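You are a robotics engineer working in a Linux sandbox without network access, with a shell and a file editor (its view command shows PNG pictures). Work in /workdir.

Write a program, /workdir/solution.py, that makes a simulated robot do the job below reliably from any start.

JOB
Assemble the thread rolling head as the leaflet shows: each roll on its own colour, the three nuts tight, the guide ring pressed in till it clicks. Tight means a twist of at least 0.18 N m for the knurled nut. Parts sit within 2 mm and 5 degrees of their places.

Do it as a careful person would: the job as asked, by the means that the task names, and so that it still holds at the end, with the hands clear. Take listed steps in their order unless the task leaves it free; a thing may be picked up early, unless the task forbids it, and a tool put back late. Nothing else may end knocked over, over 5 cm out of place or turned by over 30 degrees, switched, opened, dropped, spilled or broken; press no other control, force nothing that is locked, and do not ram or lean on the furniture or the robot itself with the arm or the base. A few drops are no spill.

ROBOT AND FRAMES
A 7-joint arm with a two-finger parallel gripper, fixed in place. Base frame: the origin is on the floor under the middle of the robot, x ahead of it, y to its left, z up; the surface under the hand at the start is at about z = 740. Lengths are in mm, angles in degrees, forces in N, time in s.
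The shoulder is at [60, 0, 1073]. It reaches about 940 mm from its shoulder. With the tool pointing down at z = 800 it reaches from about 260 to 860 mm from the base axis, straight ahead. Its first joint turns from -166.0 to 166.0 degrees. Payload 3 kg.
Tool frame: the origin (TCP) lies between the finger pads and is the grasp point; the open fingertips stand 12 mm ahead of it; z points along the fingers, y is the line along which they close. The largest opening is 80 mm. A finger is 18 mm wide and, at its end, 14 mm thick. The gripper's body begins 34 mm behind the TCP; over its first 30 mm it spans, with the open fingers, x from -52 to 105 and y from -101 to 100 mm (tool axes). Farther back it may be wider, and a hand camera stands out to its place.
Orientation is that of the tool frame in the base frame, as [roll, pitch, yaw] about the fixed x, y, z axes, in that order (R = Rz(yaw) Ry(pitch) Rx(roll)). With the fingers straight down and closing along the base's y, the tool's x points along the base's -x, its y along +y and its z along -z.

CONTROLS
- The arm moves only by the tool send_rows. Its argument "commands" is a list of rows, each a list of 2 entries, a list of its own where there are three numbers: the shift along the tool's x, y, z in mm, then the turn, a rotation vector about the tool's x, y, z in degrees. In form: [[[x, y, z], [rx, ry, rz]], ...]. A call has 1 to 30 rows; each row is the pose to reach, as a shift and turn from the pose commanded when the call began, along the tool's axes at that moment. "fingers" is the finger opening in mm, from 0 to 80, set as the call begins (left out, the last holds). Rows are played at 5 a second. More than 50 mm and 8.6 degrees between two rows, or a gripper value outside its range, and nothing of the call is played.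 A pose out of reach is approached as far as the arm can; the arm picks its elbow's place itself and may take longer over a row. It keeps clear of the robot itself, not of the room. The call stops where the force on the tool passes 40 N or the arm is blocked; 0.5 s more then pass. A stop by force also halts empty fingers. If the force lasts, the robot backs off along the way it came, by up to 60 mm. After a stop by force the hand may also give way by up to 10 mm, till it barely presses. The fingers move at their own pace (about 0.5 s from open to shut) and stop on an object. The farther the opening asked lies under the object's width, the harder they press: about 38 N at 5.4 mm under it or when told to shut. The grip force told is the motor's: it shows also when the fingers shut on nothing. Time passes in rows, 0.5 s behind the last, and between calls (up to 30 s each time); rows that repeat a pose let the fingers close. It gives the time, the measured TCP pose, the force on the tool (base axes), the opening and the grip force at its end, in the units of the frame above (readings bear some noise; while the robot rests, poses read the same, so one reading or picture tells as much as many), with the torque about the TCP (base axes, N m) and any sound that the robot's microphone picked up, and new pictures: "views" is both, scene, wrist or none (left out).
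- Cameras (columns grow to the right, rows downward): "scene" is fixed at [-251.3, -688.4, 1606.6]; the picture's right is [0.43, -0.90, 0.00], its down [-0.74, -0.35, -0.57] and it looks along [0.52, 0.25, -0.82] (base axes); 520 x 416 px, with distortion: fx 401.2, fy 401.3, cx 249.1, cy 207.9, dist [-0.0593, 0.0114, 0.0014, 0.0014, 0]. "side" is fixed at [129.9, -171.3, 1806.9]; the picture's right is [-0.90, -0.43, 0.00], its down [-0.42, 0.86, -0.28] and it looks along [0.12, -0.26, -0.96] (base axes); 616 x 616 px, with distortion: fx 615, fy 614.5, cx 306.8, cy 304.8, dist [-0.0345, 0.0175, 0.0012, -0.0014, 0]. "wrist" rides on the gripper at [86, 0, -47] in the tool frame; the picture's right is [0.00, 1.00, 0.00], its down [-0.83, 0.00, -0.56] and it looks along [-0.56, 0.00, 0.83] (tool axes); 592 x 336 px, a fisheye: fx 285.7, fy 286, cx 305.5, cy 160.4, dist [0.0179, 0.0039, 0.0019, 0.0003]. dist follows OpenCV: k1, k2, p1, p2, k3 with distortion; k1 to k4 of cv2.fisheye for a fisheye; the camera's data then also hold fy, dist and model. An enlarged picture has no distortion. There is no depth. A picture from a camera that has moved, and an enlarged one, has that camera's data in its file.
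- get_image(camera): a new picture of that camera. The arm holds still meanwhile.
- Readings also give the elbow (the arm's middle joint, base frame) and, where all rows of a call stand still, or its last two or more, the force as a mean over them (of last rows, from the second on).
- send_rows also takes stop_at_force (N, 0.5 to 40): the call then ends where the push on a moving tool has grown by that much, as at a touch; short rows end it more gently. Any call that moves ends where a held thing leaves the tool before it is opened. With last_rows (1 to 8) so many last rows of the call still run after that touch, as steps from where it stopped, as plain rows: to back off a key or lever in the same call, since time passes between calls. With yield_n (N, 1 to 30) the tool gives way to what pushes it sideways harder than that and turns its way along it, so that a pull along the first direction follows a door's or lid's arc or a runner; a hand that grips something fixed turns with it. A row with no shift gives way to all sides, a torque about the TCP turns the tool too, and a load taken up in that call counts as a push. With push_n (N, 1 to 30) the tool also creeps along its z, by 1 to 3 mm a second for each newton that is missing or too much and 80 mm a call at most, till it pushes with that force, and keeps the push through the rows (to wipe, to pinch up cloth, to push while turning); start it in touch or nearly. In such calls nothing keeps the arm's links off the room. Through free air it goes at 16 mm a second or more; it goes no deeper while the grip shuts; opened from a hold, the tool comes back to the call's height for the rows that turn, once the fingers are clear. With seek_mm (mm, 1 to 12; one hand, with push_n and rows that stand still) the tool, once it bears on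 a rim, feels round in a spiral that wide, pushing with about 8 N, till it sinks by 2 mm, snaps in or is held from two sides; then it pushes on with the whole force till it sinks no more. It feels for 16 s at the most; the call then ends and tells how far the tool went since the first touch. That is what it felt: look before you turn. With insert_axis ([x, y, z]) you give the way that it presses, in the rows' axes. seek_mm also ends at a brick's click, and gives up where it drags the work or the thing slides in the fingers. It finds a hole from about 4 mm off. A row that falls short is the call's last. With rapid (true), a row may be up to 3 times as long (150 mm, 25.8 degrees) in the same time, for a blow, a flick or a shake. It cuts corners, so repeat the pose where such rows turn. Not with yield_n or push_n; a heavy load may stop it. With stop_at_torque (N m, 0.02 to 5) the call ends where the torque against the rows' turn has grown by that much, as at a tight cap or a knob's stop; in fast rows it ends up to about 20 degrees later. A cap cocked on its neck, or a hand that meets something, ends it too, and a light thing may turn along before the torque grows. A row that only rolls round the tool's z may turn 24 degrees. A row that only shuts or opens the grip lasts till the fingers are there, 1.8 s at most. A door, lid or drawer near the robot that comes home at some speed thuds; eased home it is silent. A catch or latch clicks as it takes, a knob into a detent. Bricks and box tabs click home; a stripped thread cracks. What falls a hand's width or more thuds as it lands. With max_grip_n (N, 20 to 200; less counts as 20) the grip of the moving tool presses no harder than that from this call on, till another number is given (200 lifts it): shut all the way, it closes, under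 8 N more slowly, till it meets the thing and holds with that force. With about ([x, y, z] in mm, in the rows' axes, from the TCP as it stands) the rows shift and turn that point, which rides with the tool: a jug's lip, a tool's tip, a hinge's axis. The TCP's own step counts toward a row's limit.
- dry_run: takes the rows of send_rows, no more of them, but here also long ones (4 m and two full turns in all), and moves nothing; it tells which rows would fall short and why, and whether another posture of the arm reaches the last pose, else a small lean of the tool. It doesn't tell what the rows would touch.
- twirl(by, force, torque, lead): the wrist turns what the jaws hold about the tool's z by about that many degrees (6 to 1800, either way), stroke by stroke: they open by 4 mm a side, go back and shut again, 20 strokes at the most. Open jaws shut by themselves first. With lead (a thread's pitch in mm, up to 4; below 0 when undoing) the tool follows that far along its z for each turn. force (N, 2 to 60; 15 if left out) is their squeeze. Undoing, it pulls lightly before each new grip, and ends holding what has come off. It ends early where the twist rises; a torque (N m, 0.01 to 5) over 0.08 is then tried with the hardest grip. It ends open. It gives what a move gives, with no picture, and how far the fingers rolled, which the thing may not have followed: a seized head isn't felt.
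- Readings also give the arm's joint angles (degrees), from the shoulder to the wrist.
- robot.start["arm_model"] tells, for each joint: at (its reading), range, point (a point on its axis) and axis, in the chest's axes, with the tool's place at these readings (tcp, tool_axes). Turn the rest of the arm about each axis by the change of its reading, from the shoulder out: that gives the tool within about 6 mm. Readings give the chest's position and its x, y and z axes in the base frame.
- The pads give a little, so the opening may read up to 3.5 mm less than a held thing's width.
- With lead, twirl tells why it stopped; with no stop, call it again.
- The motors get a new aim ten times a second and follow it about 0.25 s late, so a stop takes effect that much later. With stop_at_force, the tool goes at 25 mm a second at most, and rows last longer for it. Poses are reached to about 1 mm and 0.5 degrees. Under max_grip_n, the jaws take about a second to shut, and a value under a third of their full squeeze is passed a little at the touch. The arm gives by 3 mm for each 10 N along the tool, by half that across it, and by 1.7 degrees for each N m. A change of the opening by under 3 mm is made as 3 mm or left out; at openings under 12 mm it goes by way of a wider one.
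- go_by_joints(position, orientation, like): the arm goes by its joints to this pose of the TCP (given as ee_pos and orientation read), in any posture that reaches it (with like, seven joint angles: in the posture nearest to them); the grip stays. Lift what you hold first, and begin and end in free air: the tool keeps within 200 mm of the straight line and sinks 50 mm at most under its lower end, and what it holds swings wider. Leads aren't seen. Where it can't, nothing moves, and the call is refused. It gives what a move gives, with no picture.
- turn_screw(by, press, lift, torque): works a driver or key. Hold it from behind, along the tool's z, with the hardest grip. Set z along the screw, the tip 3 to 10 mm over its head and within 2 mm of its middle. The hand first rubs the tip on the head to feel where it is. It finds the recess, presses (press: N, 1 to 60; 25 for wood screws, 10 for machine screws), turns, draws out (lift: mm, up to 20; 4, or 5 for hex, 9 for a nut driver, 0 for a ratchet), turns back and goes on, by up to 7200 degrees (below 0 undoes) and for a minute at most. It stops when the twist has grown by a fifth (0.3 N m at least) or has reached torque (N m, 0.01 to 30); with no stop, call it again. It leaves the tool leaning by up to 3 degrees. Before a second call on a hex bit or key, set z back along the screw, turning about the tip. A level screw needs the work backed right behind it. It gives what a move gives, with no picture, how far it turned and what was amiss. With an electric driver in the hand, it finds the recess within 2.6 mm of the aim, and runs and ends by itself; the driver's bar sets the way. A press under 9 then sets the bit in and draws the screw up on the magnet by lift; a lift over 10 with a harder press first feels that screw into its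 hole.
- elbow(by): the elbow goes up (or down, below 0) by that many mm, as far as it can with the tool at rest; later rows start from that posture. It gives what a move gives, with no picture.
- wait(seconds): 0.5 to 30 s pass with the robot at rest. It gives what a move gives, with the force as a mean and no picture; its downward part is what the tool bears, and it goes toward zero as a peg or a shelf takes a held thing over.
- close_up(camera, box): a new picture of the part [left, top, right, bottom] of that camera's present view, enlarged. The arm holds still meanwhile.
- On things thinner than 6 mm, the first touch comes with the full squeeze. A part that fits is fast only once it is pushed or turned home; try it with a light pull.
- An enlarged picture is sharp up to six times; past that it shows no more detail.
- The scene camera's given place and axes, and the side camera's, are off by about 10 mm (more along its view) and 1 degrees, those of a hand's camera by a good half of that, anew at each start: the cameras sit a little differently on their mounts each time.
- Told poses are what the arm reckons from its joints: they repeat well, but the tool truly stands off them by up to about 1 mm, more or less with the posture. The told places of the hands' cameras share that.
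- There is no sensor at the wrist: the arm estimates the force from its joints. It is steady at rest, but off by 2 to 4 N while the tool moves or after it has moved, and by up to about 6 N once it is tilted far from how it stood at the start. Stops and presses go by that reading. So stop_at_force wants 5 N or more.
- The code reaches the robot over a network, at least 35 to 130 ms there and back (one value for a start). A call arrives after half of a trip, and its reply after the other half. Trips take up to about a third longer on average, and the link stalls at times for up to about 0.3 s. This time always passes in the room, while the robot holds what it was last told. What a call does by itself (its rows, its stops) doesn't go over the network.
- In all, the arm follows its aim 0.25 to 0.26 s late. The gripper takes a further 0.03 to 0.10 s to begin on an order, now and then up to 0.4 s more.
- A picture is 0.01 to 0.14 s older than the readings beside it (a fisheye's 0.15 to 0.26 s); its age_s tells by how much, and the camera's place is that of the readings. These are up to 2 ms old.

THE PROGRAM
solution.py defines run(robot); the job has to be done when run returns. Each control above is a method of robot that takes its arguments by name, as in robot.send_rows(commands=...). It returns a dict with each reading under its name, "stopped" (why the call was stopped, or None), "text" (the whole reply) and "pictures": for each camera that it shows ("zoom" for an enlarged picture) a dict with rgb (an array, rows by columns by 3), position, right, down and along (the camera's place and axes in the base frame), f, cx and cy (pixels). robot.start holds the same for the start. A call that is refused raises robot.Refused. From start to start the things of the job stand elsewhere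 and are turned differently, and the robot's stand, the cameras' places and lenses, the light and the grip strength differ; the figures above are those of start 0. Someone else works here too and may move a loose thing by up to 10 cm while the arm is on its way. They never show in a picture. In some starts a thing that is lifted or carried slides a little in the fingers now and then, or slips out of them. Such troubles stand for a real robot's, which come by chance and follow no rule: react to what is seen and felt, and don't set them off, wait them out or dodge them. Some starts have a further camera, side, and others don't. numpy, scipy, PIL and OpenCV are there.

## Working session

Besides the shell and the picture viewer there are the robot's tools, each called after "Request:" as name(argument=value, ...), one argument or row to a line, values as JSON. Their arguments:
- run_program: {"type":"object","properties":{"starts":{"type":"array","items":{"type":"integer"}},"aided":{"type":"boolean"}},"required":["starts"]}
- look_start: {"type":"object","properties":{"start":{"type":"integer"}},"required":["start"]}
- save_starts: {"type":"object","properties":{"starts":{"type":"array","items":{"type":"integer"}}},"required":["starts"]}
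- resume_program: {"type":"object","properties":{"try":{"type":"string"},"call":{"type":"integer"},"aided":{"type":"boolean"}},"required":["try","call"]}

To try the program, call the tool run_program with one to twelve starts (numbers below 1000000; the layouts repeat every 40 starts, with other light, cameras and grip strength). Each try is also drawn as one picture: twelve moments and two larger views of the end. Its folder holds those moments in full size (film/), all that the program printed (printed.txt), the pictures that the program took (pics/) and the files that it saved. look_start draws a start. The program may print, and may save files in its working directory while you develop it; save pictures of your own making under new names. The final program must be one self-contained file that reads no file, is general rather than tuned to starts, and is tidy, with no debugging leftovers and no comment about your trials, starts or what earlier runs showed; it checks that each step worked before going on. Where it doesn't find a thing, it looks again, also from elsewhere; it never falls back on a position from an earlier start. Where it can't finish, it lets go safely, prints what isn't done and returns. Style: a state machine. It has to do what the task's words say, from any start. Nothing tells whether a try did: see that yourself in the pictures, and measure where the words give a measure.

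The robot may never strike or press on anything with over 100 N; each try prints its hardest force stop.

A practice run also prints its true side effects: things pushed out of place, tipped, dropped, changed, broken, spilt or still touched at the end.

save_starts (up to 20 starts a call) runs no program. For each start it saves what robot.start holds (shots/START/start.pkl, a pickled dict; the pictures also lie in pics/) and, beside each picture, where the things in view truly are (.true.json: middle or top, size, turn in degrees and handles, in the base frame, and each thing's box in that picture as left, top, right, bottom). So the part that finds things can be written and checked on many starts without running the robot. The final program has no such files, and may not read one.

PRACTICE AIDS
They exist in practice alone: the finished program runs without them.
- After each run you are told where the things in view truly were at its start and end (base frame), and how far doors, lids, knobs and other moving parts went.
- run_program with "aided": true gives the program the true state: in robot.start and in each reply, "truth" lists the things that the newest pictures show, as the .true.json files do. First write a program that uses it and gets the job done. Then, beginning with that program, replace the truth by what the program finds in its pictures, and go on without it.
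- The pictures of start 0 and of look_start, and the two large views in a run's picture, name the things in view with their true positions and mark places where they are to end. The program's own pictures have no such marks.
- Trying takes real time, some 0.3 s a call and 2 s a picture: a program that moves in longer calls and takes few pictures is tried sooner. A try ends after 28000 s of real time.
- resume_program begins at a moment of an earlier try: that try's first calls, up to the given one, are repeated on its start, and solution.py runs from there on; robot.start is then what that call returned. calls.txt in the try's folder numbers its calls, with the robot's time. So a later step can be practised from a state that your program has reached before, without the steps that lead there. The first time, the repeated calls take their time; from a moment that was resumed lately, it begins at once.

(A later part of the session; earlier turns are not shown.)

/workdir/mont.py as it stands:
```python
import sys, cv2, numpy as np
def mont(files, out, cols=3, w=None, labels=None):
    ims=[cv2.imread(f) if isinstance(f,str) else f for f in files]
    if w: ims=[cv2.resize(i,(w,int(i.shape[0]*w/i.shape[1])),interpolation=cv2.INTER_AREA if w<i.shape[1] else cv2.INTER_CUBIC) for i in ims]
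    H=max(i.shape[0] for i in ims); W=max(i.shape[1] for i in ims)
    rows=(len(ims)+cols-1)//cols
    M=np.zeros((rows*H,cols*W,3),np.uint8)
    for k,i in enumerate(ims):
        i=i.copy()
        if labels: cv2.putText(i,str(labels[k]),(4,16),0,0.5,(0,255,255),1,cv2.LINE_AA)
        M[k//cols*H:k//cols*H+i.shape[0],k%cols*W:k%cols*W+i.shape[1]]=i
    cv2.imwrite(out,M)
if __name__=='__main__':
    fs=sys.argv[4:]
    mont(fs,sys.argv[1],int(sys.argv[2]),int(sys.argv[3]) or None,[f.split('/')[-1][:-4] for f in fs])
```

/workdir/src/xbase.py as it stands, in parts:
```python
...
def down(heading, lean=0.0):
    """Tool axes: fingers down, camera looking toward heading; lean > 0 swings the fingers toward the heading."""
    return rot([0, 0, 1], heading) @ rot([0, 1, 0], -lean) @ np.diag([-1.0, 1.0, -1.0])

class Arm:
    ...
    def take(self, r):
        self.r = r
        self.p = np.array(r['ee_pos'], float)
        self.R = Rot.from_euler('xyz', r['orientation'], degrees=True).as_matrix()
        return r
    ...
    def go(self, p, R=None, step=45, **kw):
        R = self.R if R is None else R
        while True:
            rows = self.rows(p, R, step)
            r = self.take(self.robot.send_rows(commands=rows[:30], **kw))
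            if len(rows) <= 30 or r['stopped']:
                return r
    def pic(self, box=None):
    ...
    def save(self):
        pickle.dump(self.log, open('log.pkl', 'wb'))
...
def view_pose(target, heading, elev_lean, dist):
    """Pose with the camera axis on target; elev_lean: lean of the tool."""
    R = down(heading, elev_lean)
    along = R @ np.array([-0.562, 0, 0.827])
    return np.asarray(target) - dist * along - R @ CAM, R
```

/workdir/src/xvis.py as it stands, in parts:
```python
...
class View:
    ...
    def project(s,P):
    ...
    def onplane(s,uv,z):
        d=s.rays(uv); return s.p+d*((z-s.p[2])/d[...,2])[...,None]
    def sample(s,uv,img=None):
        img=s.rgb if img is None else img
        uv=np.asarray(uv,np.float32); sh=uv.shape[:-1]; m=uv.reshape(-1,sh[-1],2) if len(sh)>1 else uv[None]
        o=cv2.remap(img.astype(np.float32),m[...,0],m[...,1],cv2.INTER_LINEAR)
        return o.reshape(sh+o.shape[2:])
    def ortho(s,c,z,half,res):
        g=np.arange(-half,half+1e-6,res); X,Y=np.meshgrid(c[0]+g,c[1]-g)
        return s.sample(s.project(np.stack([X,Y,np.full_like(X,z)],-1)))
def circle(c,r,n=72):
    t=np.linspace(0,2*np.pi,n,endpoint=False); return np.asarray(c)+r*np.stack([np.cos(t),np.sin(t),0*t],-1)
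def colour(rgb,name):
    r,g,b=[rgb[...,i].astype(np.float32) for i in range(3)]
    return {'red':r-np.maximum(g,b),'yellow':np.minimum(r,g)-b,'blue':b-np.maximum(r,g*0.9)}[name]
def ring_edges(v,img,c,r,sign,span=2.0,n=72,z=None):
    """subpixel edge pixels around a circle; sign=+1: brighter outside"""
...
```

```bash
cd /workdir; cat > dim.py <<'EOF'
import sys; sys.path.insert(0,'src')
from xvis import *
from mont import mont
np.set_printoptions(suppress=True,linewidth=170)
L=pickle.load(open('runs/005_start0/log.pkl','rb')); x=pickle.load(open('cal0.pkl','rb'))
V=[View(l['cam'],l['R'],x[:6]) for l in L]
Z0=740.8
def bg(a): return cv2.cvtColor(a.astype(np.uint8),cv2.COLOR_RGB2BGR)
def fitcircle(vs,c,r,sign,span=1.5,freez=True,img=None):
    c=np.array(c,float)
    for it in range(3):
        E=[ring_edges(v,v.rgb.astype(np.float32).mean(2) if img is None else img(v),c,r,sign,span) for v in vs]
        def res(y): return np.concatenate([np.linalg.norm(v.onplane(e,y[2] if freez else c[2])[:,:2]-y[:2],axis=1)-y[3] for v,e in zip(vs,E)])
        s=least_squares(res,np.r_[c,r],loss='cauchy',f_scale=0.08); c=s.x[:3] if freez else np.r_[s.x[:2],c[2]]; r=s.x[3]
    return c,r,np.median(np.abs(s.fun))
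def prof(v,c,rmax):
    rr=np.arange(0,rmax,0.1); pr=np.array([np.median(v.sample(v.project(circle(c,r))),axis=0) for r in rr])
    g=np.abs(np.diff(pr,axis=0)).sum(1); return [(round(rr[i]+.05,2),int(g[i])) for i in range(1,len(g)-1) if g[i]>5 and g[i]>=g[i-1] and g[i]>g[i+1]]
if __name__=='__main__':
  ims=[]
  for k,(n,P,h,r,sg) in enumerate((('spindle',[560,-116],47,5.6,-1),('bush',[496,-230],26,7.3,1),('roll',[380,-182],26,11.2,1),('sleeve',[-30,-533],27,4.5,1),('nut',[139,-542],17,12.3,-1),('ring',[44,-525],18,17.5,-1),('plate',[122,-676],17,15,1))):
    vs=V[9+2*k:11+2*k]
    if n=='ring':
        pts=[]
        for v in vs:
            m=(colour(v.rgb,'yellow')>60)&(v.rgb[...,0]>150); ys,xs=np.nonzero(m); pts.append(v.onplane(np.array([xs.mean(),ys.mean()]),Z0+h))
        print(pts); P=pts[0][:2]
    c=np.r_[np.array(P)+[-0.7,0.9],Z0+h]
    c1,r1,e=fitcircle(vs[:1],c,r,sg,2.0,False)
    c2,r2,e2=fitcircle(vs,c1,r1,sg,1.5,True)
    print(n,c1.round(2),round(r1,2),e.round(3),'|',c2.round(2),round(r2,2),e2.round(3)); print('   ',prof(vs[0],c1,26))
    half=70 if n=='plate' else 25
    ims+= [bg(v.ortho(c1,c1[2] if n!='plate' else Z0+6,half,half/200)) for v in vs]
  mont(ims[-4:],'v/a.png',4)
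  c=x[6:9]; a0=x[9]
  print('body',prof(V[0],c,75)); 
  for j in range(3):
    a=a0+j*2*np.pi/3
    print(prof(V[0],c+33*np.array([np.cos(a),np.sin(a),0]),22))
    a+=np.pi/3
    for h in (44,46,48,50):
        cc,r,e=fitcircle([V[i] for i in (0,2,3,5,7)],c+np.array([52*np.cos(a),52*np.sin(a),h]),3.2,-1,1.5)
        d=cc-c; print('stud',h,np.hypot(*d[:2]).round(2),np.degrees(np.arctan2(d[1],d[0])-a).round(2),d[2].round(2),r.round(2),e.round(3))
EOF
python3 dim.py
```

```text
spindle [ 559.17 -115.9   787.8 ] 6.27 0.169 | [ 559.   -115.72  787.31] 6.31 0.253
    [(np.float64(5.75), 5), (np.float64(6.25), 40), (np.float64(6.65), 7), (np.float64(6.95), 20)]
bush [ 495.8  -228.77  766.8 ] 7.19 0.011 | [ 495.79 -228.78  766.03] 7.24 0.051
    [(np.float64(6.85), 14), (np.float64(7.25), 92), (np.float64(8.25), 56), (np.float64(10.05), 36), (np.float64(10.95), 33)]
roll [ 379.58 -181.16  766.8 ] 11.18 0.021 | [ 379.52 -181.13  765.19] 11.32 0.059
    [(np.float64(9.45), 22), (np.float64(9.75), 12), (np.float64(10.55), 5), (np.float64(11.15), 101), (np.float64(11.95), 5), (np.float64(12.25), 62), (np.float64(12.55), 43), (np.float64(20.55), 43), (np.float64(21.45), 54), (np.float64(22.35), 45)]
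sleeve [ -30.71 -532.64  767.8 ] 3.81 0.007 | [ -30.69 -532.62  766.66] 3.84 0.03
    [(np.float64(3.85), 57), (np.float64(4.85), 29), (np.float64(7.95), 26), (np.float64(8.35), 30)]
nut [ 138.36 -541.25  757.8 ] 12.25 0.018 | [ 138.4  -541.24  757.42] 12.28 0.054
    [(np.float64(3.95), 93), (np.float64(4.35), 115), (np.float64(4.65), 6), (np.float64(5.15), 77), (np.float64(11.95), 9), (np.float64(12.25), 135), (np.float64(12.55), 15), (np.float64(12.95), 12)]
[array([  44.57495933, -513.47258755,  758.8       ]), array([  44.2631919 , -513.49376891,  758.8       ])]
ring [  44.63 -513.46  758.8 ] 17.35 0.014 | [  44.63 -513.51  759.16] 17.33 0.09
    [(np.float64(8.25), 18), (np.float64(8.45), 10), (np.float64(9.45), 5), (np.float64(11.15), 75), (np.float64(11.75), 6), (np.float64(12.05), 52), (np.float64(17.05), 10), (np.float64(17.35), 51), (np.float64(18.05), 24)]
plate [ 121.21 -674.94  757.8 ] 14.69 0.847 | [ 120.91 -675.38  757.13] 14.64 0.653
    [(np.float64(5.75), 5), (np.float64(6.05), 14), (np.float64(6.25), 15), (np.float64(6.55), 12), (np.float64(7.25), 5), (np.float64(11.75), 12), (np.float64(12.05), 31), (np.float64(12.25), 28), (np.float64(12.55), 18), (np.float64(12.95), 13), (np.float64(13.35), 5), (np.float64(13.55), 5), (np.float64(21.05), 5), (np.float64(21.35), 5)]
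body [(np.float64(10.65), 13), (np.float64(10.85), 14), (np.float64(11.25), 8), (np.float64(11.45), 7), (np.float64(11.85), 26), (np.float64(17.15), 5), (np.float64(40.45), 5), (np.float64(44.55), 5), (np.float64(44.95), 5), (np.float64(50.15), 6), (np.float64(65.15), 5), (np.float64(65.65), 25)]
[(np.float64(6.85), 6), (np.float64(7.05), 9), (np.float64(7.35), 17), (np.float64(7.55), 32), (np.float64(11.55), 10), (np.float64(11.95), 31), (np.float64(12.35), 9), (np.float64(19.95), 35)]
stud 44 52.0 -360.01 45.04 2.99 0.09
stud 46 52.0 -360.01 45.04 2.99 0.088
stud 48 52.0 -360.01 45.04 2.99 0.089
stud 50 52.68 -359.61 48.32 3.32 0.483
[(np.float64(7.35), 17), (np.float64(7.55), 11), (np.float64(11.45), 8), (np.float64(11.95), 39), (np.float64(19.45), 6), (np.float64(19.95), 38)]
stud 44 52.14 -360.02 44.93 3.07 0.12
stud 46 52.14 -360.02 44.93 3.07 0.12
stud 48 52.14 -360.02 44.93 3.07 0.118
stud 50 50.67 -360.48 50.56 3.37 0.598
[(np.float64(6.65), 5), (np.float64(7.25), 11), (np.float64(7.55), 13), (np.float64(11.35), 12), (np.float64(11.95), 91), (np.float64(12.45), 16), (np.float64(19.45), 15), (np.float64(19.95), 85), (np.float64(20.55), 11)]
stud 44 51.98 -359.97 45.17 3.0 0.058
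stud 46 51.98 -359.97 45.17 3.0 0.058
stud 48 51.98 -359.97 45.17 3.0 0.057
stud 50 52.56 -361.01 48.47 2.98 0.581
```

View /workdir/v/a.png

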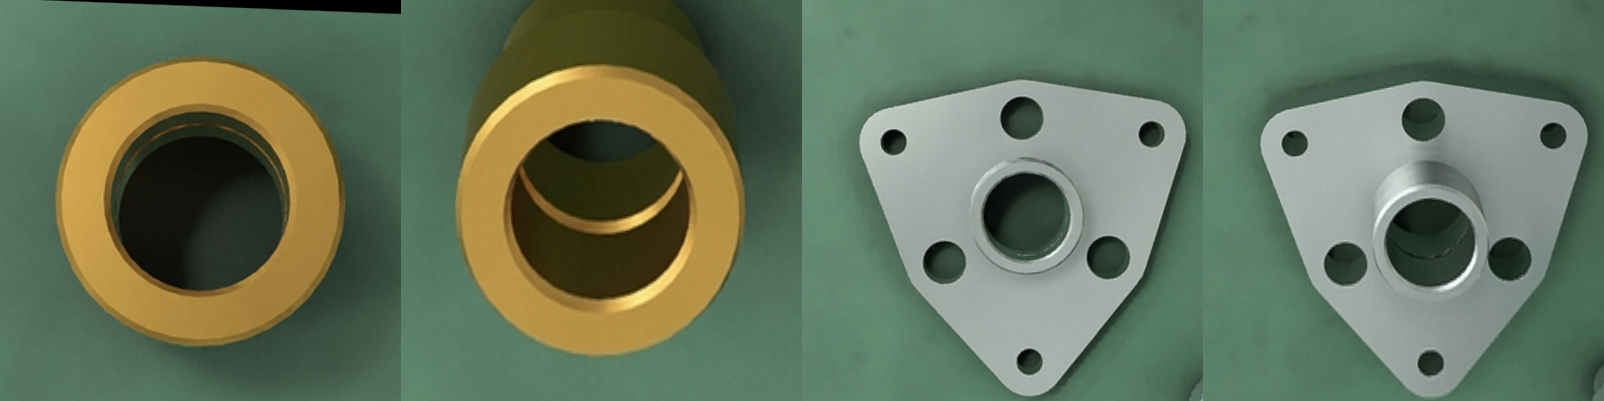

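```bash
cd /workdir; cat > body.py <<'EOF'
import sys,json; sys.path.insert(0,'src')
from xvis import *
from mont import mont
np.set_printoptions(suppress=True,linewidth=170)
def ann(r0,r1,res):
    n=int(r1/res)+1; g=np.arange(-n,n+1)*res; d=np.hypot(*np.meshgrid(g,g)); k=((d>=r0)&(d<=r1)).astype(np.float32); return k/k.sum()
def find_body(v,z=810):
    res=2.0; xs=np.arange(-500,1000,res); ys=np.arange(-1000,1000,res); X,Y=np.meshgrid(xs,ys)
    P=np.stack([X,Y,np.full_like(X,z)],-1); I=v.sample(v.project(P))
    I[((P-v.p)@v.A[:,2])<0.5*np.linalg.norm(P-v.p,axis=2)]=0
    s=I.sum(2)+40
    M=[cv2.filter2D(np.clip(colour(I,n)/s,0,0.2),-1,ann(12,20,res)) for n in ('red','blue','yellow')]
    best=(0,)
    for a in range(0,360,6):
        S=np.min([np.roll(M[j],(-int(round(33*np.sin(np.radians(a+120*j))/res)),-int(round(33*np.cos(np.radians(a+120*j))/res))),(0,1)) for j in range(3)],0)
        i=np.unravel_index(S.argmax(),S.shape)
        if S[i]>best[0]: best=(S[i],X[i],Y[i],a)
    return best
ims=[];allp=[]
for i in range(20):
    s=pickle.load(open(f'shots/{i}/start.pkl','rb'))
    b=[find_body(View(s['pictures'][c])) for c in ('scene','side')]
    v=View(s['pictures']['side']); _,x,y,a=b[1]
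    print(i,np.round(b[0],2),np.round(b[1],2),'r',round(np.hypot(x-60,y)),'rel',round((a-180-np.degrees(np.arctan2(y,x-60))+180)%360-180))
    g=np.arange(-600,600,3.); U,W=np.meshgrid(g,np.arange(-500,350,3.)); t=np.radians(a)
    e=np.array([np.cos(t),np.sin(t),0]); f=np.array([-np.sin(t),np.cos(t),0])
    P=np.array([x,y,740])+W[...,None]*e+U[...,None]*f
    ims.append(cv2.cvtColor(v.sample(v.project(P)).astype(np.uint8),cv2.COLOR_RGB2BGR))
    for th in json.load(open(f'shots/{i}/pics/000_scene.true.json'))['things']:
        d=np.array(th['centre'])-[x,y,0]; allp.append((d@f,d@e))
mont(ims,'v/a.png',5,labels=list(range(20)))
allp=np.array(allp); print(allp.min(0),allp.max(0),np.linalg.norm(allp,axis=1).min())
EOF
python3 body.py
```

```text
0 [   0.19  260.   -464.    132.  ] [   0.19  262.   -454.    132.  ] r 497 rel 18
1 [  0.17 482.   372.   222.  ] [  0.19 458.   412.   222.  ] r 573 rel -4
2 [  0.13 478.   278.   216.  ] [  0.19 492.   286.   222.  ] r 518 rel 8
3 [  0.17 506.   294.   222.  ] [  0.19 486.   280.   222.  ] r 510 rel 9
4 [  0.19 612.   258.   222.  ] [  0.19 590.   268.   228.  ] r 594 rel 21
5 [  0.19 558.   210.   222.  ] [  0.19 560.   232.   222.  ] r 551 rel 17
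6 [   0.18  514.   -196.    180.  ] [   0.18  498.   -202.    180.  ] r 482 rel 25
7 [  0.16 500.   250.   222.  ] [  0.19 538.   260.   222.  ] r 544 rel 13
8 [  0.19 628.   366.   222.  ] [  0.19 622.   352.   222.  ] r 663 rel 10
9 [  0.19 300.   572.   222.  ] [  0.18 318.   548.   228.  ] r 606 rel -17
10 [   0.16  570.   -180.    174.  ] [   0.17  534.   -196.    180.  ] r 513 rel 22
11 [  0.19 470.   396.   222.  ] [  0.19 440.   400.   228.  ] r 552 rel 2
12 [   0.18  534.   -192.    180.  ] [   0.19  554.   -200.    180.  ] r 533 rel 22
13 [  0.16 476.   364.   222.  ] [  0.17 494.   362.   222.  ] r 565 rel 2
14 [  0.16 616.    90.   180.  ] [  0.17 644.   102.   180.  ] r 593 rel -10
15 [  0.19 516.   248.   228.  ] [  0.19 512.   254.   228.  ] r 518 rel 19
16 [  0.15 520.   422.   222.  ] [  0.19 526.   408.   222.  ] r 619 rel 1
17 [   0.18  296.   -416.    132.  ] [   0.19  294.   -424.    132.  ] r 484 rel 13
18 [  0.17 546.   322.   180.  ] [  0.19 550.   310.   180.  ] r 580 rel -32
19 [  0.19 426.   334.   228.  ] [  0.18 454.   328.   228.  ] r 513 rel 8
[-452.07316399 -229.        ] [455.63485441 226.78317913] 96.89685237405806
```

View /workdir/v/a.png

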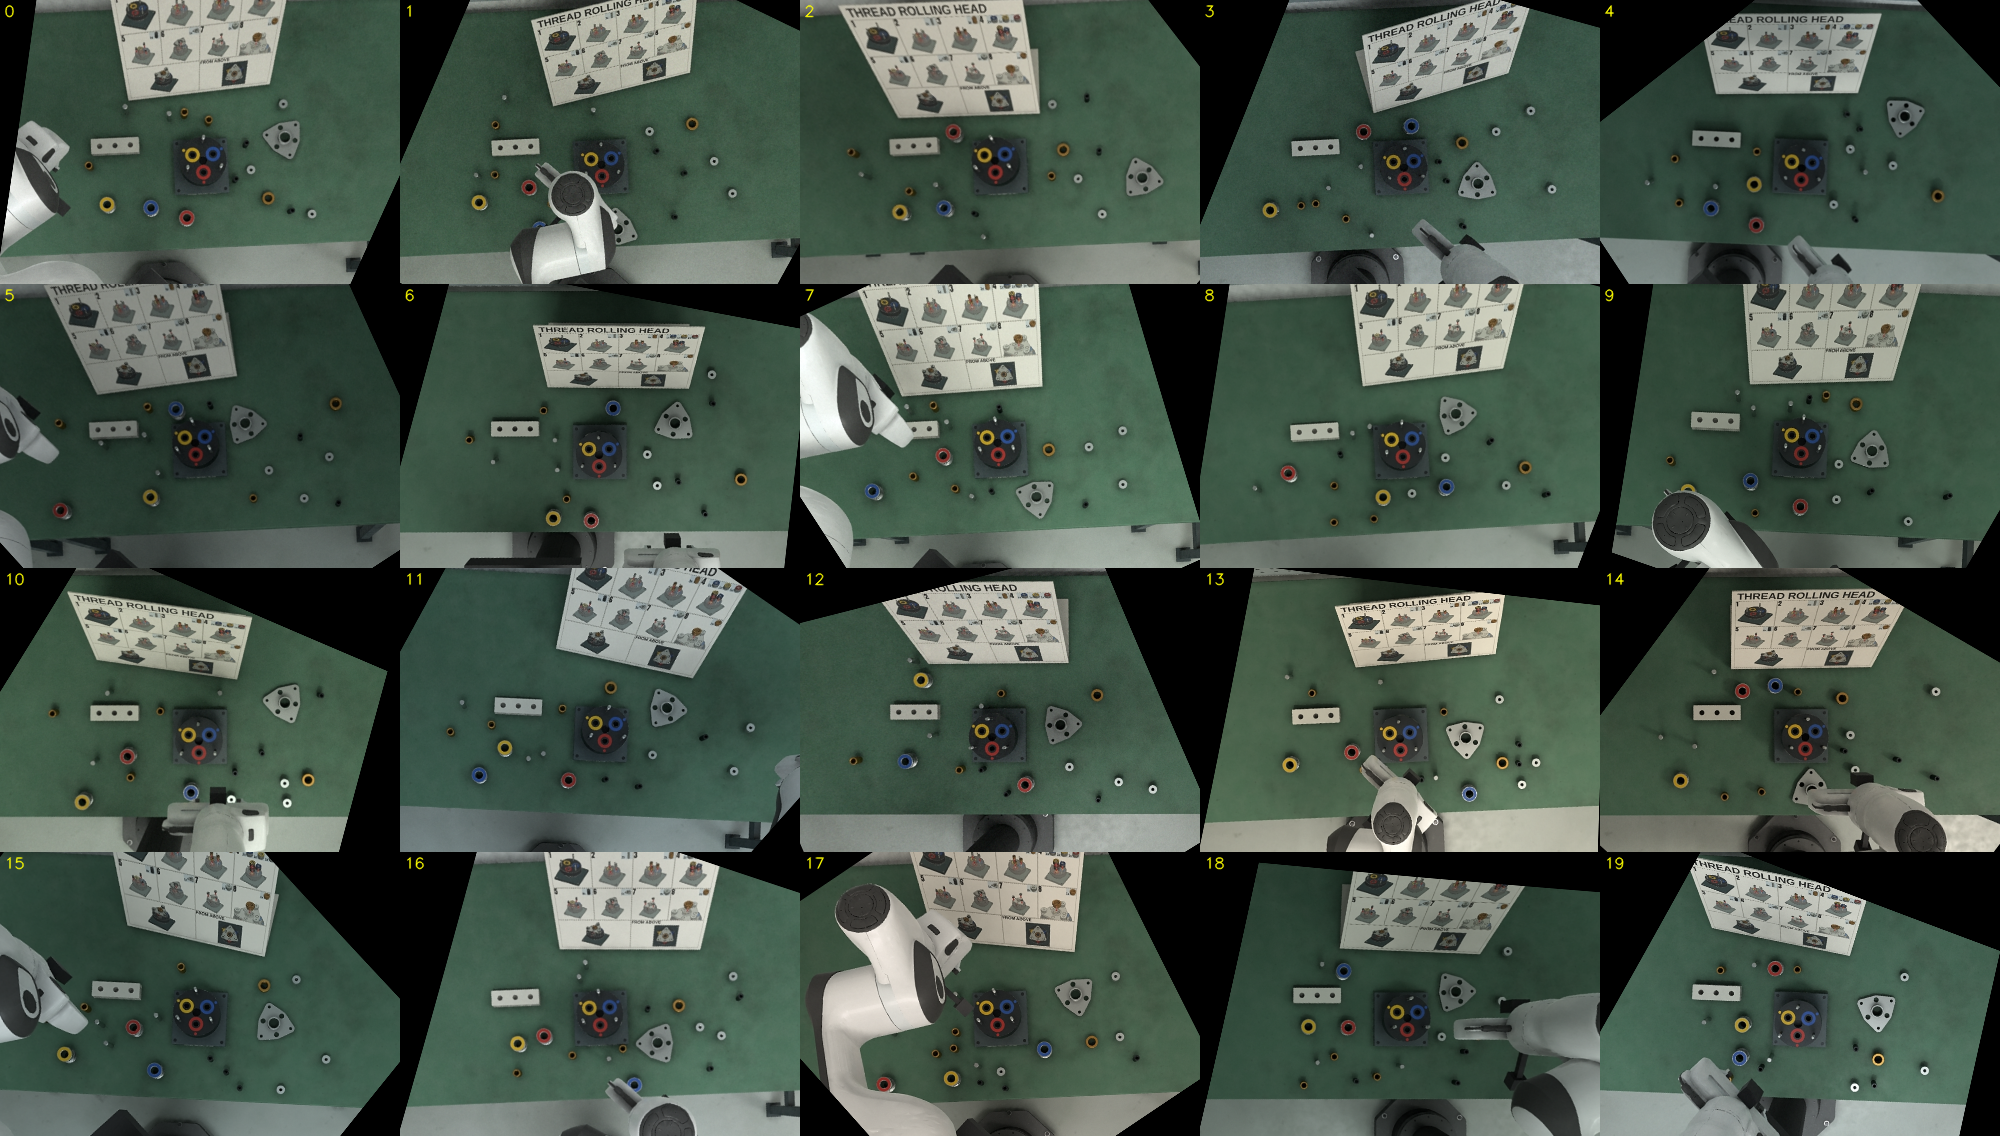

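```bash
cd /workdir; cat src/xbase.py src/xvis.py > solution.py; sed -n '/^def ann/,/return best/p' body.py >> solution.py; cat >> solution.py <<'EOF'
import time
def run(robot):
    a = Arm(robot)
    _, x, y, ang = find_body(View(robot.start['pictures']['scene']))
    body = np.array([x, y, 810.])
    az = np.degrees(np.arctan2(y, x-60))
    p, R = view_pose(body, az, -20, 300)
    t0 = a.r['time_s']
    r = a.take(robot.go_by_joints(position=p.tolist(), orientation=Rot.from_matrix(R).as_euler('xyz', degrees=True).tolist(), like=[az, 0, 0, 120, 0, 70, 0]))
    print('joints', r['joint angles'], r['time_s']-t0, (a.p-p).round(1))
    a.take(robot.wait(seconds=0.5))
    c = a.pic([305-130, 160-130, 305+130, 160+130])
    _, x, y, ang = find_body(View(c))
    body = np.array([x, y, 810.])
    for h, lean, dist in ((0, -30, 200), (-100, -10, 190), (0, 5, 200), (100, -10, 190), (160, -25, 260)):
        p, R = view_pose(body, az+h, lean, dist)
        p0,R0=a.p,a.R
        if h==160:
            pass
        r = a.go(p, R)
        a.take(robot.wait(seconds=0.5))
        c = a.pic([305-100, 160-100, 305+100, 160+100])
    e = np.array([np.cos(np.radians(ang)), np.sin(np.radians(ang)), 0]); f = np.array([-e[1], e[0], 0])
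    p, R = view_pose(body, az+60, -25, 300); a.go(p, R)
    for u in (-340, -115, 115, 340):
        T = body + u*f; T[2] = 740
        h = az + (ang+180-az+180) % 360 - 180
        p, R = view_pose(T, h, -20, 430)
        r = a.go(p, R)
        a.take(robot.wait(seconds=0.5))
        print(r['joint angles'], (a.p-p).round(1))
        a.pic([305-160, 0, 305+160, 320])
    for k, h in enumerate((0, 90)):
        T = body + [0, 0, 130]
        a.go(T, down(az+h), fingers=(80, 30)[k])
        for cam in ('scene',):
            v = View(robot.start['pictures'][cam]); uv = v.project(T+[0,0,50])
            c = robot.close_up(camera=cam, box=[int(uv[0]-65), int(uv[1]-65), int(uv[0]+65), int(uv[1]+65)])['pictures']['zoom']
            a.log.append(dict(cam=c, p=a.p, R=a.R, fixed=True))
    a.save()
EOF
```

```text
(no output)
```

Request:
run_program(
  starts=[2,4,5,11,14,17],
)

```text
start 2: the program ran to its end; ended at 45 s after 35 calls; force stops 0; side effects: none; picture: runs/006_start2/film.png
truly, at the start (base frame, mm): roll spindle middle [306.0, 178.0, 763.0], turned 92.0 degrees; bronze bush middle [568.0, 156.0, 753.0], turned -17.0 degrees; red thread roll middle [469.0, 453.0, 753.0], turned 73.0 degrees; spacer sleeve middle [335.0, 248.0, 753.0], turned 162.0 degrees; roll spindle middle [323.0, 379.0, 763.0], turned 163.0 degrees; bronze bush middle [255.0, 433.0, 753.0], turned -30.0 degrees; yellow thread roll middle [192.0, 411.0, 753.0], turned -23.0 degrees; spacer sleeve middle [808.0, 236.0, 753.0], turned -97.0 degrees; roll spindle middle [201.0, 557.0, 763.0], turned -126.0 degrees; bronze bush middle [224.0, 635.0, 753.0], turned -21.0 degrees; blue thread roll middle [287.0, 324.0, 753.0], turned 125.0 degrees; spacer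 sleeve middle [716.0, 103.0, 753.0], turned -41.0 degrees; head plate middle [748.0, -34.0, 748.0], turned -27.0 degrees; knurled nut middle [725.0, 297.0, 748.0], turned -12.0 degrees; knurled nut middle [587.0, -28.0, 748.0], turned 69.0 degrees; knurled nut middle [615.0, 94.0, 748.0], turned 39.0 degrees
truly, at the end (base frame, mm): roll spindle middle [306.0, 178.0, 763.0], turned 92.0 degrees; bronze bush middle [568.0, 156.0, 753.0], turned -17.0 degrees; red thread roll middle [469.0, 453.0, 753.0], turned 73.0 degrees; spacer sleeve middle [335.0, 248.0, 753.0], turned 162.0 degrees; roll spindle middle [323.0, 379.0, 763.0], turned 163.0 degrees; bronze bush middle [255.0, 433.0, 753.0], turned -30.0 degrees; yellow thread roll middle [192.0, 411.0, 753.0], turned -23.0 degrees; spacer sleeve middle [808.0, 236.0, 753.0], turned -97.0 degrees; roll spindle middle [201.0, 557.0, 763.0], turned -126.0 degrees; bronze bush middle [224.0, 635.0, 753.0], turned -21.0 degrees; blue thread roll middle [287.0, 324.0, 753.0], turned 125.0 degrees; spacer sleeve middle [716.0, 103.0, 753.0], turned -41.0 degrees; head plate middle [748.0, -34.0, 748.0], turned -27.0 degrees; knurled nut middle [725.0, 297.0, 748.0], turned -12.0 degrees; knurled nut middle [587.0, -28.0, 748.0], turned 69.0 degrees; knurled nut middle [615.0, 94.0, 748.0], turned 39.0 degrees
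joints [36.0, 5.1, -2.5, 116.3, 0.2, 78.7, -0.2] 3.1 [-0.1 -0.6  0.1]
[53.6, 9.3, 15.9, 103.2, 6.8, 86.2, 26.3] [0.4 0.2 0.1]
[40.6, -2.1, 6.0, 116.6, 1.6, 85.2, 4.3] [-1.3  1.1  0.1]
[27.6, 3.4, -5.4, 110.1, -6.2, 85.3, -18.3] [ 0.9 -0.3 -0.3]
[14.5, 24.1, -12.8, 82.6, -7.6, 89.7, -38.9] [-0.2  0.2 -0.3]

start 4: the program ran to its end; ended at 45 s after 35 calls; force stops 0; side effects: none; picture: runs/006_start4/film.png
truly, at the start (base frame, mm): roll spindle middle [375.0, 380.0, 763.0], turned -99.0 degrees; bronze bush middle [260.0, 416.0, 753.0], turned 176.0 degrees; red thread roll middle [383.0, 216.0, 753.0], turned -178.0 degrees; spacer sleeve middle [608.0, 30.0, 753.0], turned 163.0 degrees; roll spindle middle [239.0, 520.0, 763.0], turned 67.0 degrees; bronze bush middle [339.0, 520.0, 753.0], turned 58.0 degrees; yellow thread roll middle [459.0, 308.0, 753.0], turned 167.0 degrees; spacer sleeve middle [798.0, 218.0, 753.0], turned -74.0 degrees; roll spindle middle [722.0, 120.0, 763.0], turned -53.0 degrees; bronze bush middle [530.0, 374.0, 753.0], turned -69.0 degrees; blue thread roll middle [319.0, 342.0, 753.0], turned -122.0 degrees; spacer sleeve middle [798.0, 276.0, 753.0], turned -151.0 degrees; head plate middle [930.0, 153.0, 748.0], turned -114.0 degrees; knurled nut middle [591.0, 106.0, 748.0], turned -69.0 degrees; knurled nut middle [798.0, 73.0, 748.0], turned -81.0 degrees; knurled nut middle [737.0, 194.0, 748.0], turned 29.0 degrees
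truly, at the end (base frame, mm): roll spindle middle [375.0, 380.0, 763.0], turned -99.0 degrees; bronze bush middle [260.0, 416.0, 753.0], turned 176.0 degrees; red thread roll middle [383.0, 216.0, 753.0], turned -178.0 degrees; spacer sleeve middle [608.0, 30.0, 753.0], turned 163.0 degrees; roll spindle middle [239.0, 520.0, 763.0], turned 67.0 degrees; bronze bush middle [339.0, 520.0, 753.0], turned 58.0 degrees; yellow thread roll middle [459.0, 308.0, 753.0], turned 167.0 degrees; spacer sleeve middle [798.0, 218.0, 753.0], turned -74.0 degrees; roll spindle middle [722.0, 120.0, 763.0], turned -53.0 degrees; bronze bush middle [530.0, 374.0, 753.0], turned -69.0 degrees; blue thread roll middle [319.0, 342.0, 753.0], turned -122.0 degrees; spacer sleeve middle [798.0, 276.0, 753.0], turned -151.0 degrees; head plate middle [930.0, 153.0, 748.0], turned -114.0 degrees; knurled nut middle [591.0, 106.0, 748.0], turned -69.0 degrees; knurled nut middle [798.0, 73.0, 748.0], turned -81.0 degrees; knurled nut middle [737.0, 194.0, 748.0], turned 29.0 degrees
joints [26.0, 23.9, -1.1, 89.6, 0.2, 86.6, -0.3] 2.7 [-0.2  0.2 -0.5]
[42.5, 6.9, 17.7, 105.9, 2.0, 87.3, 12.2] [ 0.4  0.4 -0.1]
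[29.8, 6.2, 7.7, 106.3, -4.3, 87.1, -9.3] [-0.2  1.2  0.4]
[20.9, 21.6, -4.3, 85.5, -8.5, 90.1, -30.2] [ 0.   0.7 -0.6]
[9.4, 54.2, -7.5, 32.3, -7.9, 108.0, -45.3] [-41.4  36.6  -0.7]

start 5: the program ran to its end; ended at 45 s after 35 calls; force stops 0; side effects: none; picture: runs/006_start5/film.png
truly, at the start (base frame, mm): roll spindle middle [377.0, 430.0, 763.0], turned 107.0 degrees; bronze bush middle [559.0, 2.0, 753.0], turned -178.0 degrees; red thread roll middle [150.0, 395.0, 753.0], turned -86.0 degrees; spacer sleeve middle [678.0, 283.0, 753.0], turned 130.0 degrees; roll spindle middle [479.0, 354.0, 763.0], turned 66.0 degrees; bronze bush middle [548.0, 413.0, 753.0], turned 13.0 degrees; yellow thread roll middle [357.0, 227.0, 753.0], turned 135.0 degrees; spacer sleeve middle [788.0, 22.0, 753.0], turned -97.0 degrees; roll spindle middle [424.0, 251.0, 763.0], turned -125.0 degrees; bronze bush middle [337.0, 572.0, 753.0], turned 86.0 degrees; blue thread roll middle [599.0, 345.0, 753.0], turned -16.0 degrees; spacer sleeve middle [720.0, -194.0, 753.0], turned 37.0 degrees; head plate middle [715.0, 164.0, 748.0], turned -136.0 degrees; knurled nut middle [652.0, 24.0, 748.0], turned 51.0 degrees; knurled nut middle [803.0, -82.0, 748.0], turned 132.0 degrees; knurled nut middle [662.0, -109.0, 748.0], turned 8.0 degrees
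truly, at the end (base frame, mm): roll spindle middle [377.0, 430.0, 763.0], turned 107.0 degrees; bronze bush middle [559.0, 2.0, 753.0], turned -178.0 degrees; red thread roll middle [150.0, 395.0, 753.0], turned -86.0 degrees; spacer sleeve middle [678.0, 283.0, 753.0], turned 130.0 degrees; roll spindle middle [479.0, 354.0, 763.0], turned 66.0 degrees; bronze bush middle [548.0, 413.0, 753.0], turned 13.0 degrees; yellow thread roll middle [357.0, 227.0, 753.0], turned 135.0 degrees; spacer sleeve middle [788.0, 22.0, 753.0], turned -97.0 degrees; roll spindle middle [424.0, 251.0, 763.0], turned -125.0 degrees; bronze bush middle [337.0, 572.0, 753.0], turned 86.0 degrees; blue thread roll middle [599.0, 345.0, 753.0], turned -16.0 degrees; spacer sleeve middle [720.0, -194.0, 753.0], turned 37.0 degrees; head plate middle [715.0, 164.0, 748.0], turned -136.0 degrees; knurled nut middle [652.0, 24.0, 748.0], turned 51.0 degrees; knurled nut middle [803.0, -82.0, 748.0], turned 132.0 degrees; knurled nut middle [662.0, -109.0, 748.0], turned 8.0 degrees
joints [23.1, 11.5, -0.4, 107.6, 0.3, 80.9, -0.4] 2.6 [-0.1  0.1 -0.5]
[37.8, 4.3, 22.8, 109.6, 4.2, 85.7, 17.8] [-0.2  0.1 -1.4]
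[25.1, -0.7, 11.2, 115.0, -1.6, 85.5, -5.1] [-0.8 -0.7 -0.8]
[13.6, 11.2, 1.1, 100.2, -9.0, 86.7, -25.3] [-0.1  0.9 -0.9]
[4.4, 40.9, -9.1, 55.8, -8.2, 98.0, -45.3] [0.2 0.3 0.1]

start 11: the program ran to its end; ended at 45 s after 35 calls; force stops 0; side effects: none; picture: runs/006_start11/film.png
truly, at the start (base frame, mm): roll spindle middle [239.0, 484.0, 763.0], turned -116.0 degrees; bronze bush middle [415.0, 528.0, 753.0], turned 66.0 degrees; red thread roll middle [286.0, 360.0, 753.0], turned -63.0 degrees; spacer sleeve middle [428.0, 206.0, 753.0], turned 66.0 degrees; roll spindle middle [207.0, 733.0, 763.0], turned 85.0 degrees; bronze bush middle [229.0, 634.0, 753.0], turned 168.0 degrees; yellow thread roll middle [212.0, 556.0, 753.0], turned -31.0 degrees; spacer sleeve middle [671.0, 182.0, 753.0], turned -142.0 degrees; roll spindle middle [281.0, 466.0, 763.0], turned -174.0 degrees; bronze bush middle [125.0, 699.0, 753.0], turned 76.0 degrees; blue thread roll middle [102.0, 548.0, 753.0], turned -65.0 degrees; spacer sleeve middle [369.0, 288.0, 753.0], turned -29.0 degrees; head plate middle [640.0, 319.0, 748.0], turned 102.0 degrees; knurled nut middle [522.0, 247.0, 748.0], turned -67.0 degrees; knurled nut middle [792.0, 110.0, 748.0], turned 90.0 degrees; knurled nut middle [668.0, 48.0, 748.0], turned -150.0 degrees
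truly, at the end (base frame, mm): roll spindle middle [239.0, 484.0, 763.0], turned -116.0 degrees; bronze bush middle [415.0, 528.0, 753.0], turned 66.0 degrees; red thread roll middle [286.0, 360.0, 753.0], turned -63.0 degrees; spacer sleeve middle [428.0, 206.0, 753.0], turned 66.0 degrees; roll spindle middle [207.0, 733.0, 763.0], turned 85.0 degrees; bronze bush middle [229.0, 634.0, 753.0], turned 168.0 degrees; yellow thread roll middle [212.0, 556.0, 753.0], turned -31.0 degrees; spacer sleeve middle [671.0, 182.0, 753.0], turned -142.0 degrees; roll spindle middle [281.0, 466.0, 763.0], turned -174.0 degrees; bronze bush middle [125.0, 699.0, 753.0], turned 76.0 degrees; blue thread roll middle [102.0, 548.0, 753.0], turned -65.0 degrees; spacer sleeve middle [369.0, 288.0, 753.0], turned -29.0 degrees; head plate middle [640.0, 319.0, 748.0], turned 102.0 degrees; knurled nut middle [522.0, 247.0, 748.0], turned -67.0 degrees; knurled nut middle [792.0, 110.0, 748.0], turned 90.0 degrees; knurled nut middle [668.0, 48.0, 748.0], turned -150.0 degrees
joints [42.4, 16.7, 1.7, 100.3, -0.5, 83.0, 0.3] 3.1 [ 0.9 -0.7  0. ]
[64.9, 27.9, 13.7, 76.7, 5.1, 92.3, 35.6] [-0.3 -0.7  0.3]
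[50.1, 9.5, 7.6, 102.2, 3.8, 87.8, 14.9] [-1.   0.7  0.5]
[36.5, 6.6, -2.0, 105.9, -2.2, 87.4, -6.9] [-0.6 -0.4 -0.4]
[27.0, 19.8, -14.8, 88.9, -4.5, 89.6, -28.8] [ 0.1 -0.3 -1. ]

start 14: the program ran to its end; ended at 47 s after 35 calls; force stops 0; side effects: none; picture: runs/006_start14/film.png
truly, at the start (base frame, mm): roll spindle middle [623.0, 425.0, 763.0], turned -141.0 degrees; bronze bush middle [780.0, 122.0, 753.0], turned 44.0 degrees; red thread roll middle [783.0, 285.0, 753.0], turned -8.0 degrees; spacer sleeve middle [579.0, -174.0, 753.0], turned -115.0 degrees; roll spindle middle [650.0, 523.0, 763.0], turned -90.0 degrees; bronze bush middle [472.0, 338.0, 753.0], turned -5.0 degrees; yellow thread roll middle [519.0, 468.0, 753.0], turned 179.0 degrees; spacer sleeve middle [525.0, -285.0, 753.0], turned 29.0 degrees; roll spindle middle [839.0, 368.0, 763.0], turned 158.0 degrees; bronze bush middle [486.0, 229.0, 753.0], turned -46.0 degrees; blue thread roll middle [799.0, 188.0, 753.0], turned -107.0 degrees; spacer sleeve middle [605.0, -16.0, 753.0], turned 97.0 degrees; head plate middle [497.0, 79.0, 748.0], turned -89.0 degrees; knurled nut middle [548.0, -49.0, 748.0], turned -138.0 degrees; knurled nut middle [652.0, -35.0, 748.0], turned -12.0 degrees; knurled nut middle [780.0, -288.0, 748.0], turned 30.0 degrees
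truly, at the end (base frame, mm): roll spindle middle [623.0, 425.0, 763.0], turned -141.0 degrees; bronze bush middle [780.0, 122.0, 753.0], turned 44.0 degrees; red thread roll middle [783.0, 285.0, 753.0], turned -8.0 degrees; spacer sleeve middle [579.0, -174.0, 753.0], turned -115.0 degrees; roll spindle middle [650.0, 523.0, 763.0], turned -90.0 degrees; bronze bush middle [472.0, 338.0, 753.0], turned -5.0 degrees; yellow thread roll middle [519.0, 468.0, 753.0], turned 179.0 degrees; spacer sleeve middle [525.0, -285.0, 753.0], turned 29.0 degrees; roll spindle middle [839.0, 368.0, 763.0], turned 158.0 degrees; bronze bush middle [486.0, 229.0, 753.0], turned -46.0 degrees; blue thread roll middle [799.0, 188.0, 753.0], turned -107.0 degrees; spacer sleeve middle [605.0, -16.0, 753.0], turned 97.0 degrees; head plate middle [497.0, 79.0, 748.0], turned -89.0 degrees; knurled nut middle [548.0, -49.0, 748.0], turned -138.0 degrees; knurled nut middle [652.0, -35.0, 748.0], turned -12.0 degrees; knurled nut middle [780.0, -288.0, 748.0], turned 30.0 degrees
joints [8.5, 15.6, 0.8, 102.0, -0.3, 82.7, -0.1] 1.9 [ 0.1 -0.1 -0.8]
[33.6, 48.2, 5.2, 42.6, 8.0, 104.9, 38.3] [-1.3 -1.4 -0.2]
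[19.9, 19.2, 0.4, 88.7, 6.7, 91.0, 19.1] [-0.7  1.  -0.5]
[6.8, 11.8, -8.1, 99.1, 1.4, 89.4, -1.7] [-0.7  0.7 -0.2]
[-7.0, 20.1, -16.2, 88.1, -2.2, 91.1, -22.9] [-0.8 -0.3  0.9]

start 17: the program ran to its end; ended at 48 s after 35 calls; force stops 0; side effects: none; picture: runs/006_start17/film.png
truly, at the start (base frame, mm): roll spindle middle [493.0, -170.0, 763.0], turned 93.0 degrees; bronze bush middle [358.0, -212.0, 753.0], turned -101.0 degrees; red thread roll middle [408.0, -43.0, 753.0], turned -7.0 degrees; spacer sleeve middle [204.0, -237.0, 753.0], turned -66.0 degrees; roll spindle middle [423.0, -379.0, 763.0], turned -44.0 degrees; bronze bush middle [357.0, -298.0, 753.0], turned -44.0 degrees; yellow thread roll middle [274.0, -189.0, 753.0], turned -89.0 degrees; spacer sleeve middle [-87.0, -600.0, 753.0], turned 63.0 degrees; roll spindle middle [241.0, -269.0, 763.0], turned 166.0 degrees; bronze bush middle [329.0, -259.0, 753.0], turned -163.0 degrees; blue thread roll middle [130.0, -437.0, 753.0], turned -87.0 degrees; spacer sleeve middle [138.0, -275.0, 753.0], turned 135.0 degrees; head plate middle [166.0, -615.0, 748.0], turned 56.0 degrees; knurled nut middle [181.0, -302.0, 748.0], turned -108.0 degrees; knurled nut middle [121.0, -738.0, 748.0], turned 83.0 degrees; knurled nut middle [-9.0, -615.0, 748.0], turned 49.0 degrees
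truly, at the end (base frame, mm): roll spindle middle [493.0, -170.0, 763.0], turned 93.0 degrees; bronze bush middle [358.0, -212.0, 753.0], turned -101.0 degrees; red thread roll middle [408.0, -43.0, 753.0], turned -7.0 degrees; spacer sleeve middle [204.0, -237.0, 753.0], turned -66.0 degrees; roll spindle middle [423.0, -379.0, 763.0], turned -44.0 degrees; bronze bush middle [357.0, -298.0, 753.0], turned -44.0 degrees; yellow thread roll middle [274.0, -189.0, 753.0], turned -89.0 degrees; spacer sleeve middle [-87.0, -600.0, 753.0], turned 63.0 degrees; roll spindle middle [241.0, -269.0, 763.0], turned 166.0 degrees; bronze bush middle [329.0, -259.0, 753.0], turned -163.0 degrees; blue thread roll middle [130.0, -437.0, 753.0], turned -87.0 degrees; spacer sleeve middle [138.0, -275.0, 753.0], turned 135.0 degrees; head plate middle [166.0, -615.0, 748.0], turned 56.0 degrees; knurled nut middle [181.0, -302.0, 748.0], turned -108.0 degrees; knurled nut middle [121.0, -738.0, 748.0], turned 83.0 degrees; knurled nut middle [-9.0, -615.0, 748.0], turned 49.0 degrees
joints [-50.3, 1.2, -10.2, 121.2, 0.2, 77.6, -0.1] 2.9 [-0.2 -0.5  0.2]
[-26.8, -6.5, 5.8, 122.0, 7.8, 83.6, 18.4] [-0.5 -0.5 -0.1]
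[-41.3, -12.3, -5.0, 127.9, -2.5, 84.5, -3.4] [ 0.1  1.4 -0.1]
[-51.9, -0.6, -19.9, 115.1, -9.8, 83.1, -26.7] [-0.6  1.3  1.2]
[-67.2, 27.9, -27.4, 80.3, -2.8, 87.4, -51.2] [ 0.7 -0.6 -0.8]
```

```bash
cd /workdir; python3 - <<'EOF'
import pickle,cv2
from mont import mont
ims=[];g=[]
for s in (2,4,5,11,14,17):
    L=pickle.load(open(f'runs/006_start{s}/log.pkl','rb'))
    if s in (2,5,11,14): ims+=[l['cam']['rgb'][...,::-1] for l in L[6:10]]
    if s in (2,4,17): g+=[l['cam']['rgb'][...,::-1] for l in L[10:]]
mont(ims,'v/a.png',4,400); mont(g,'v/b.png',3)
EOF
```

```text
(no output)
```

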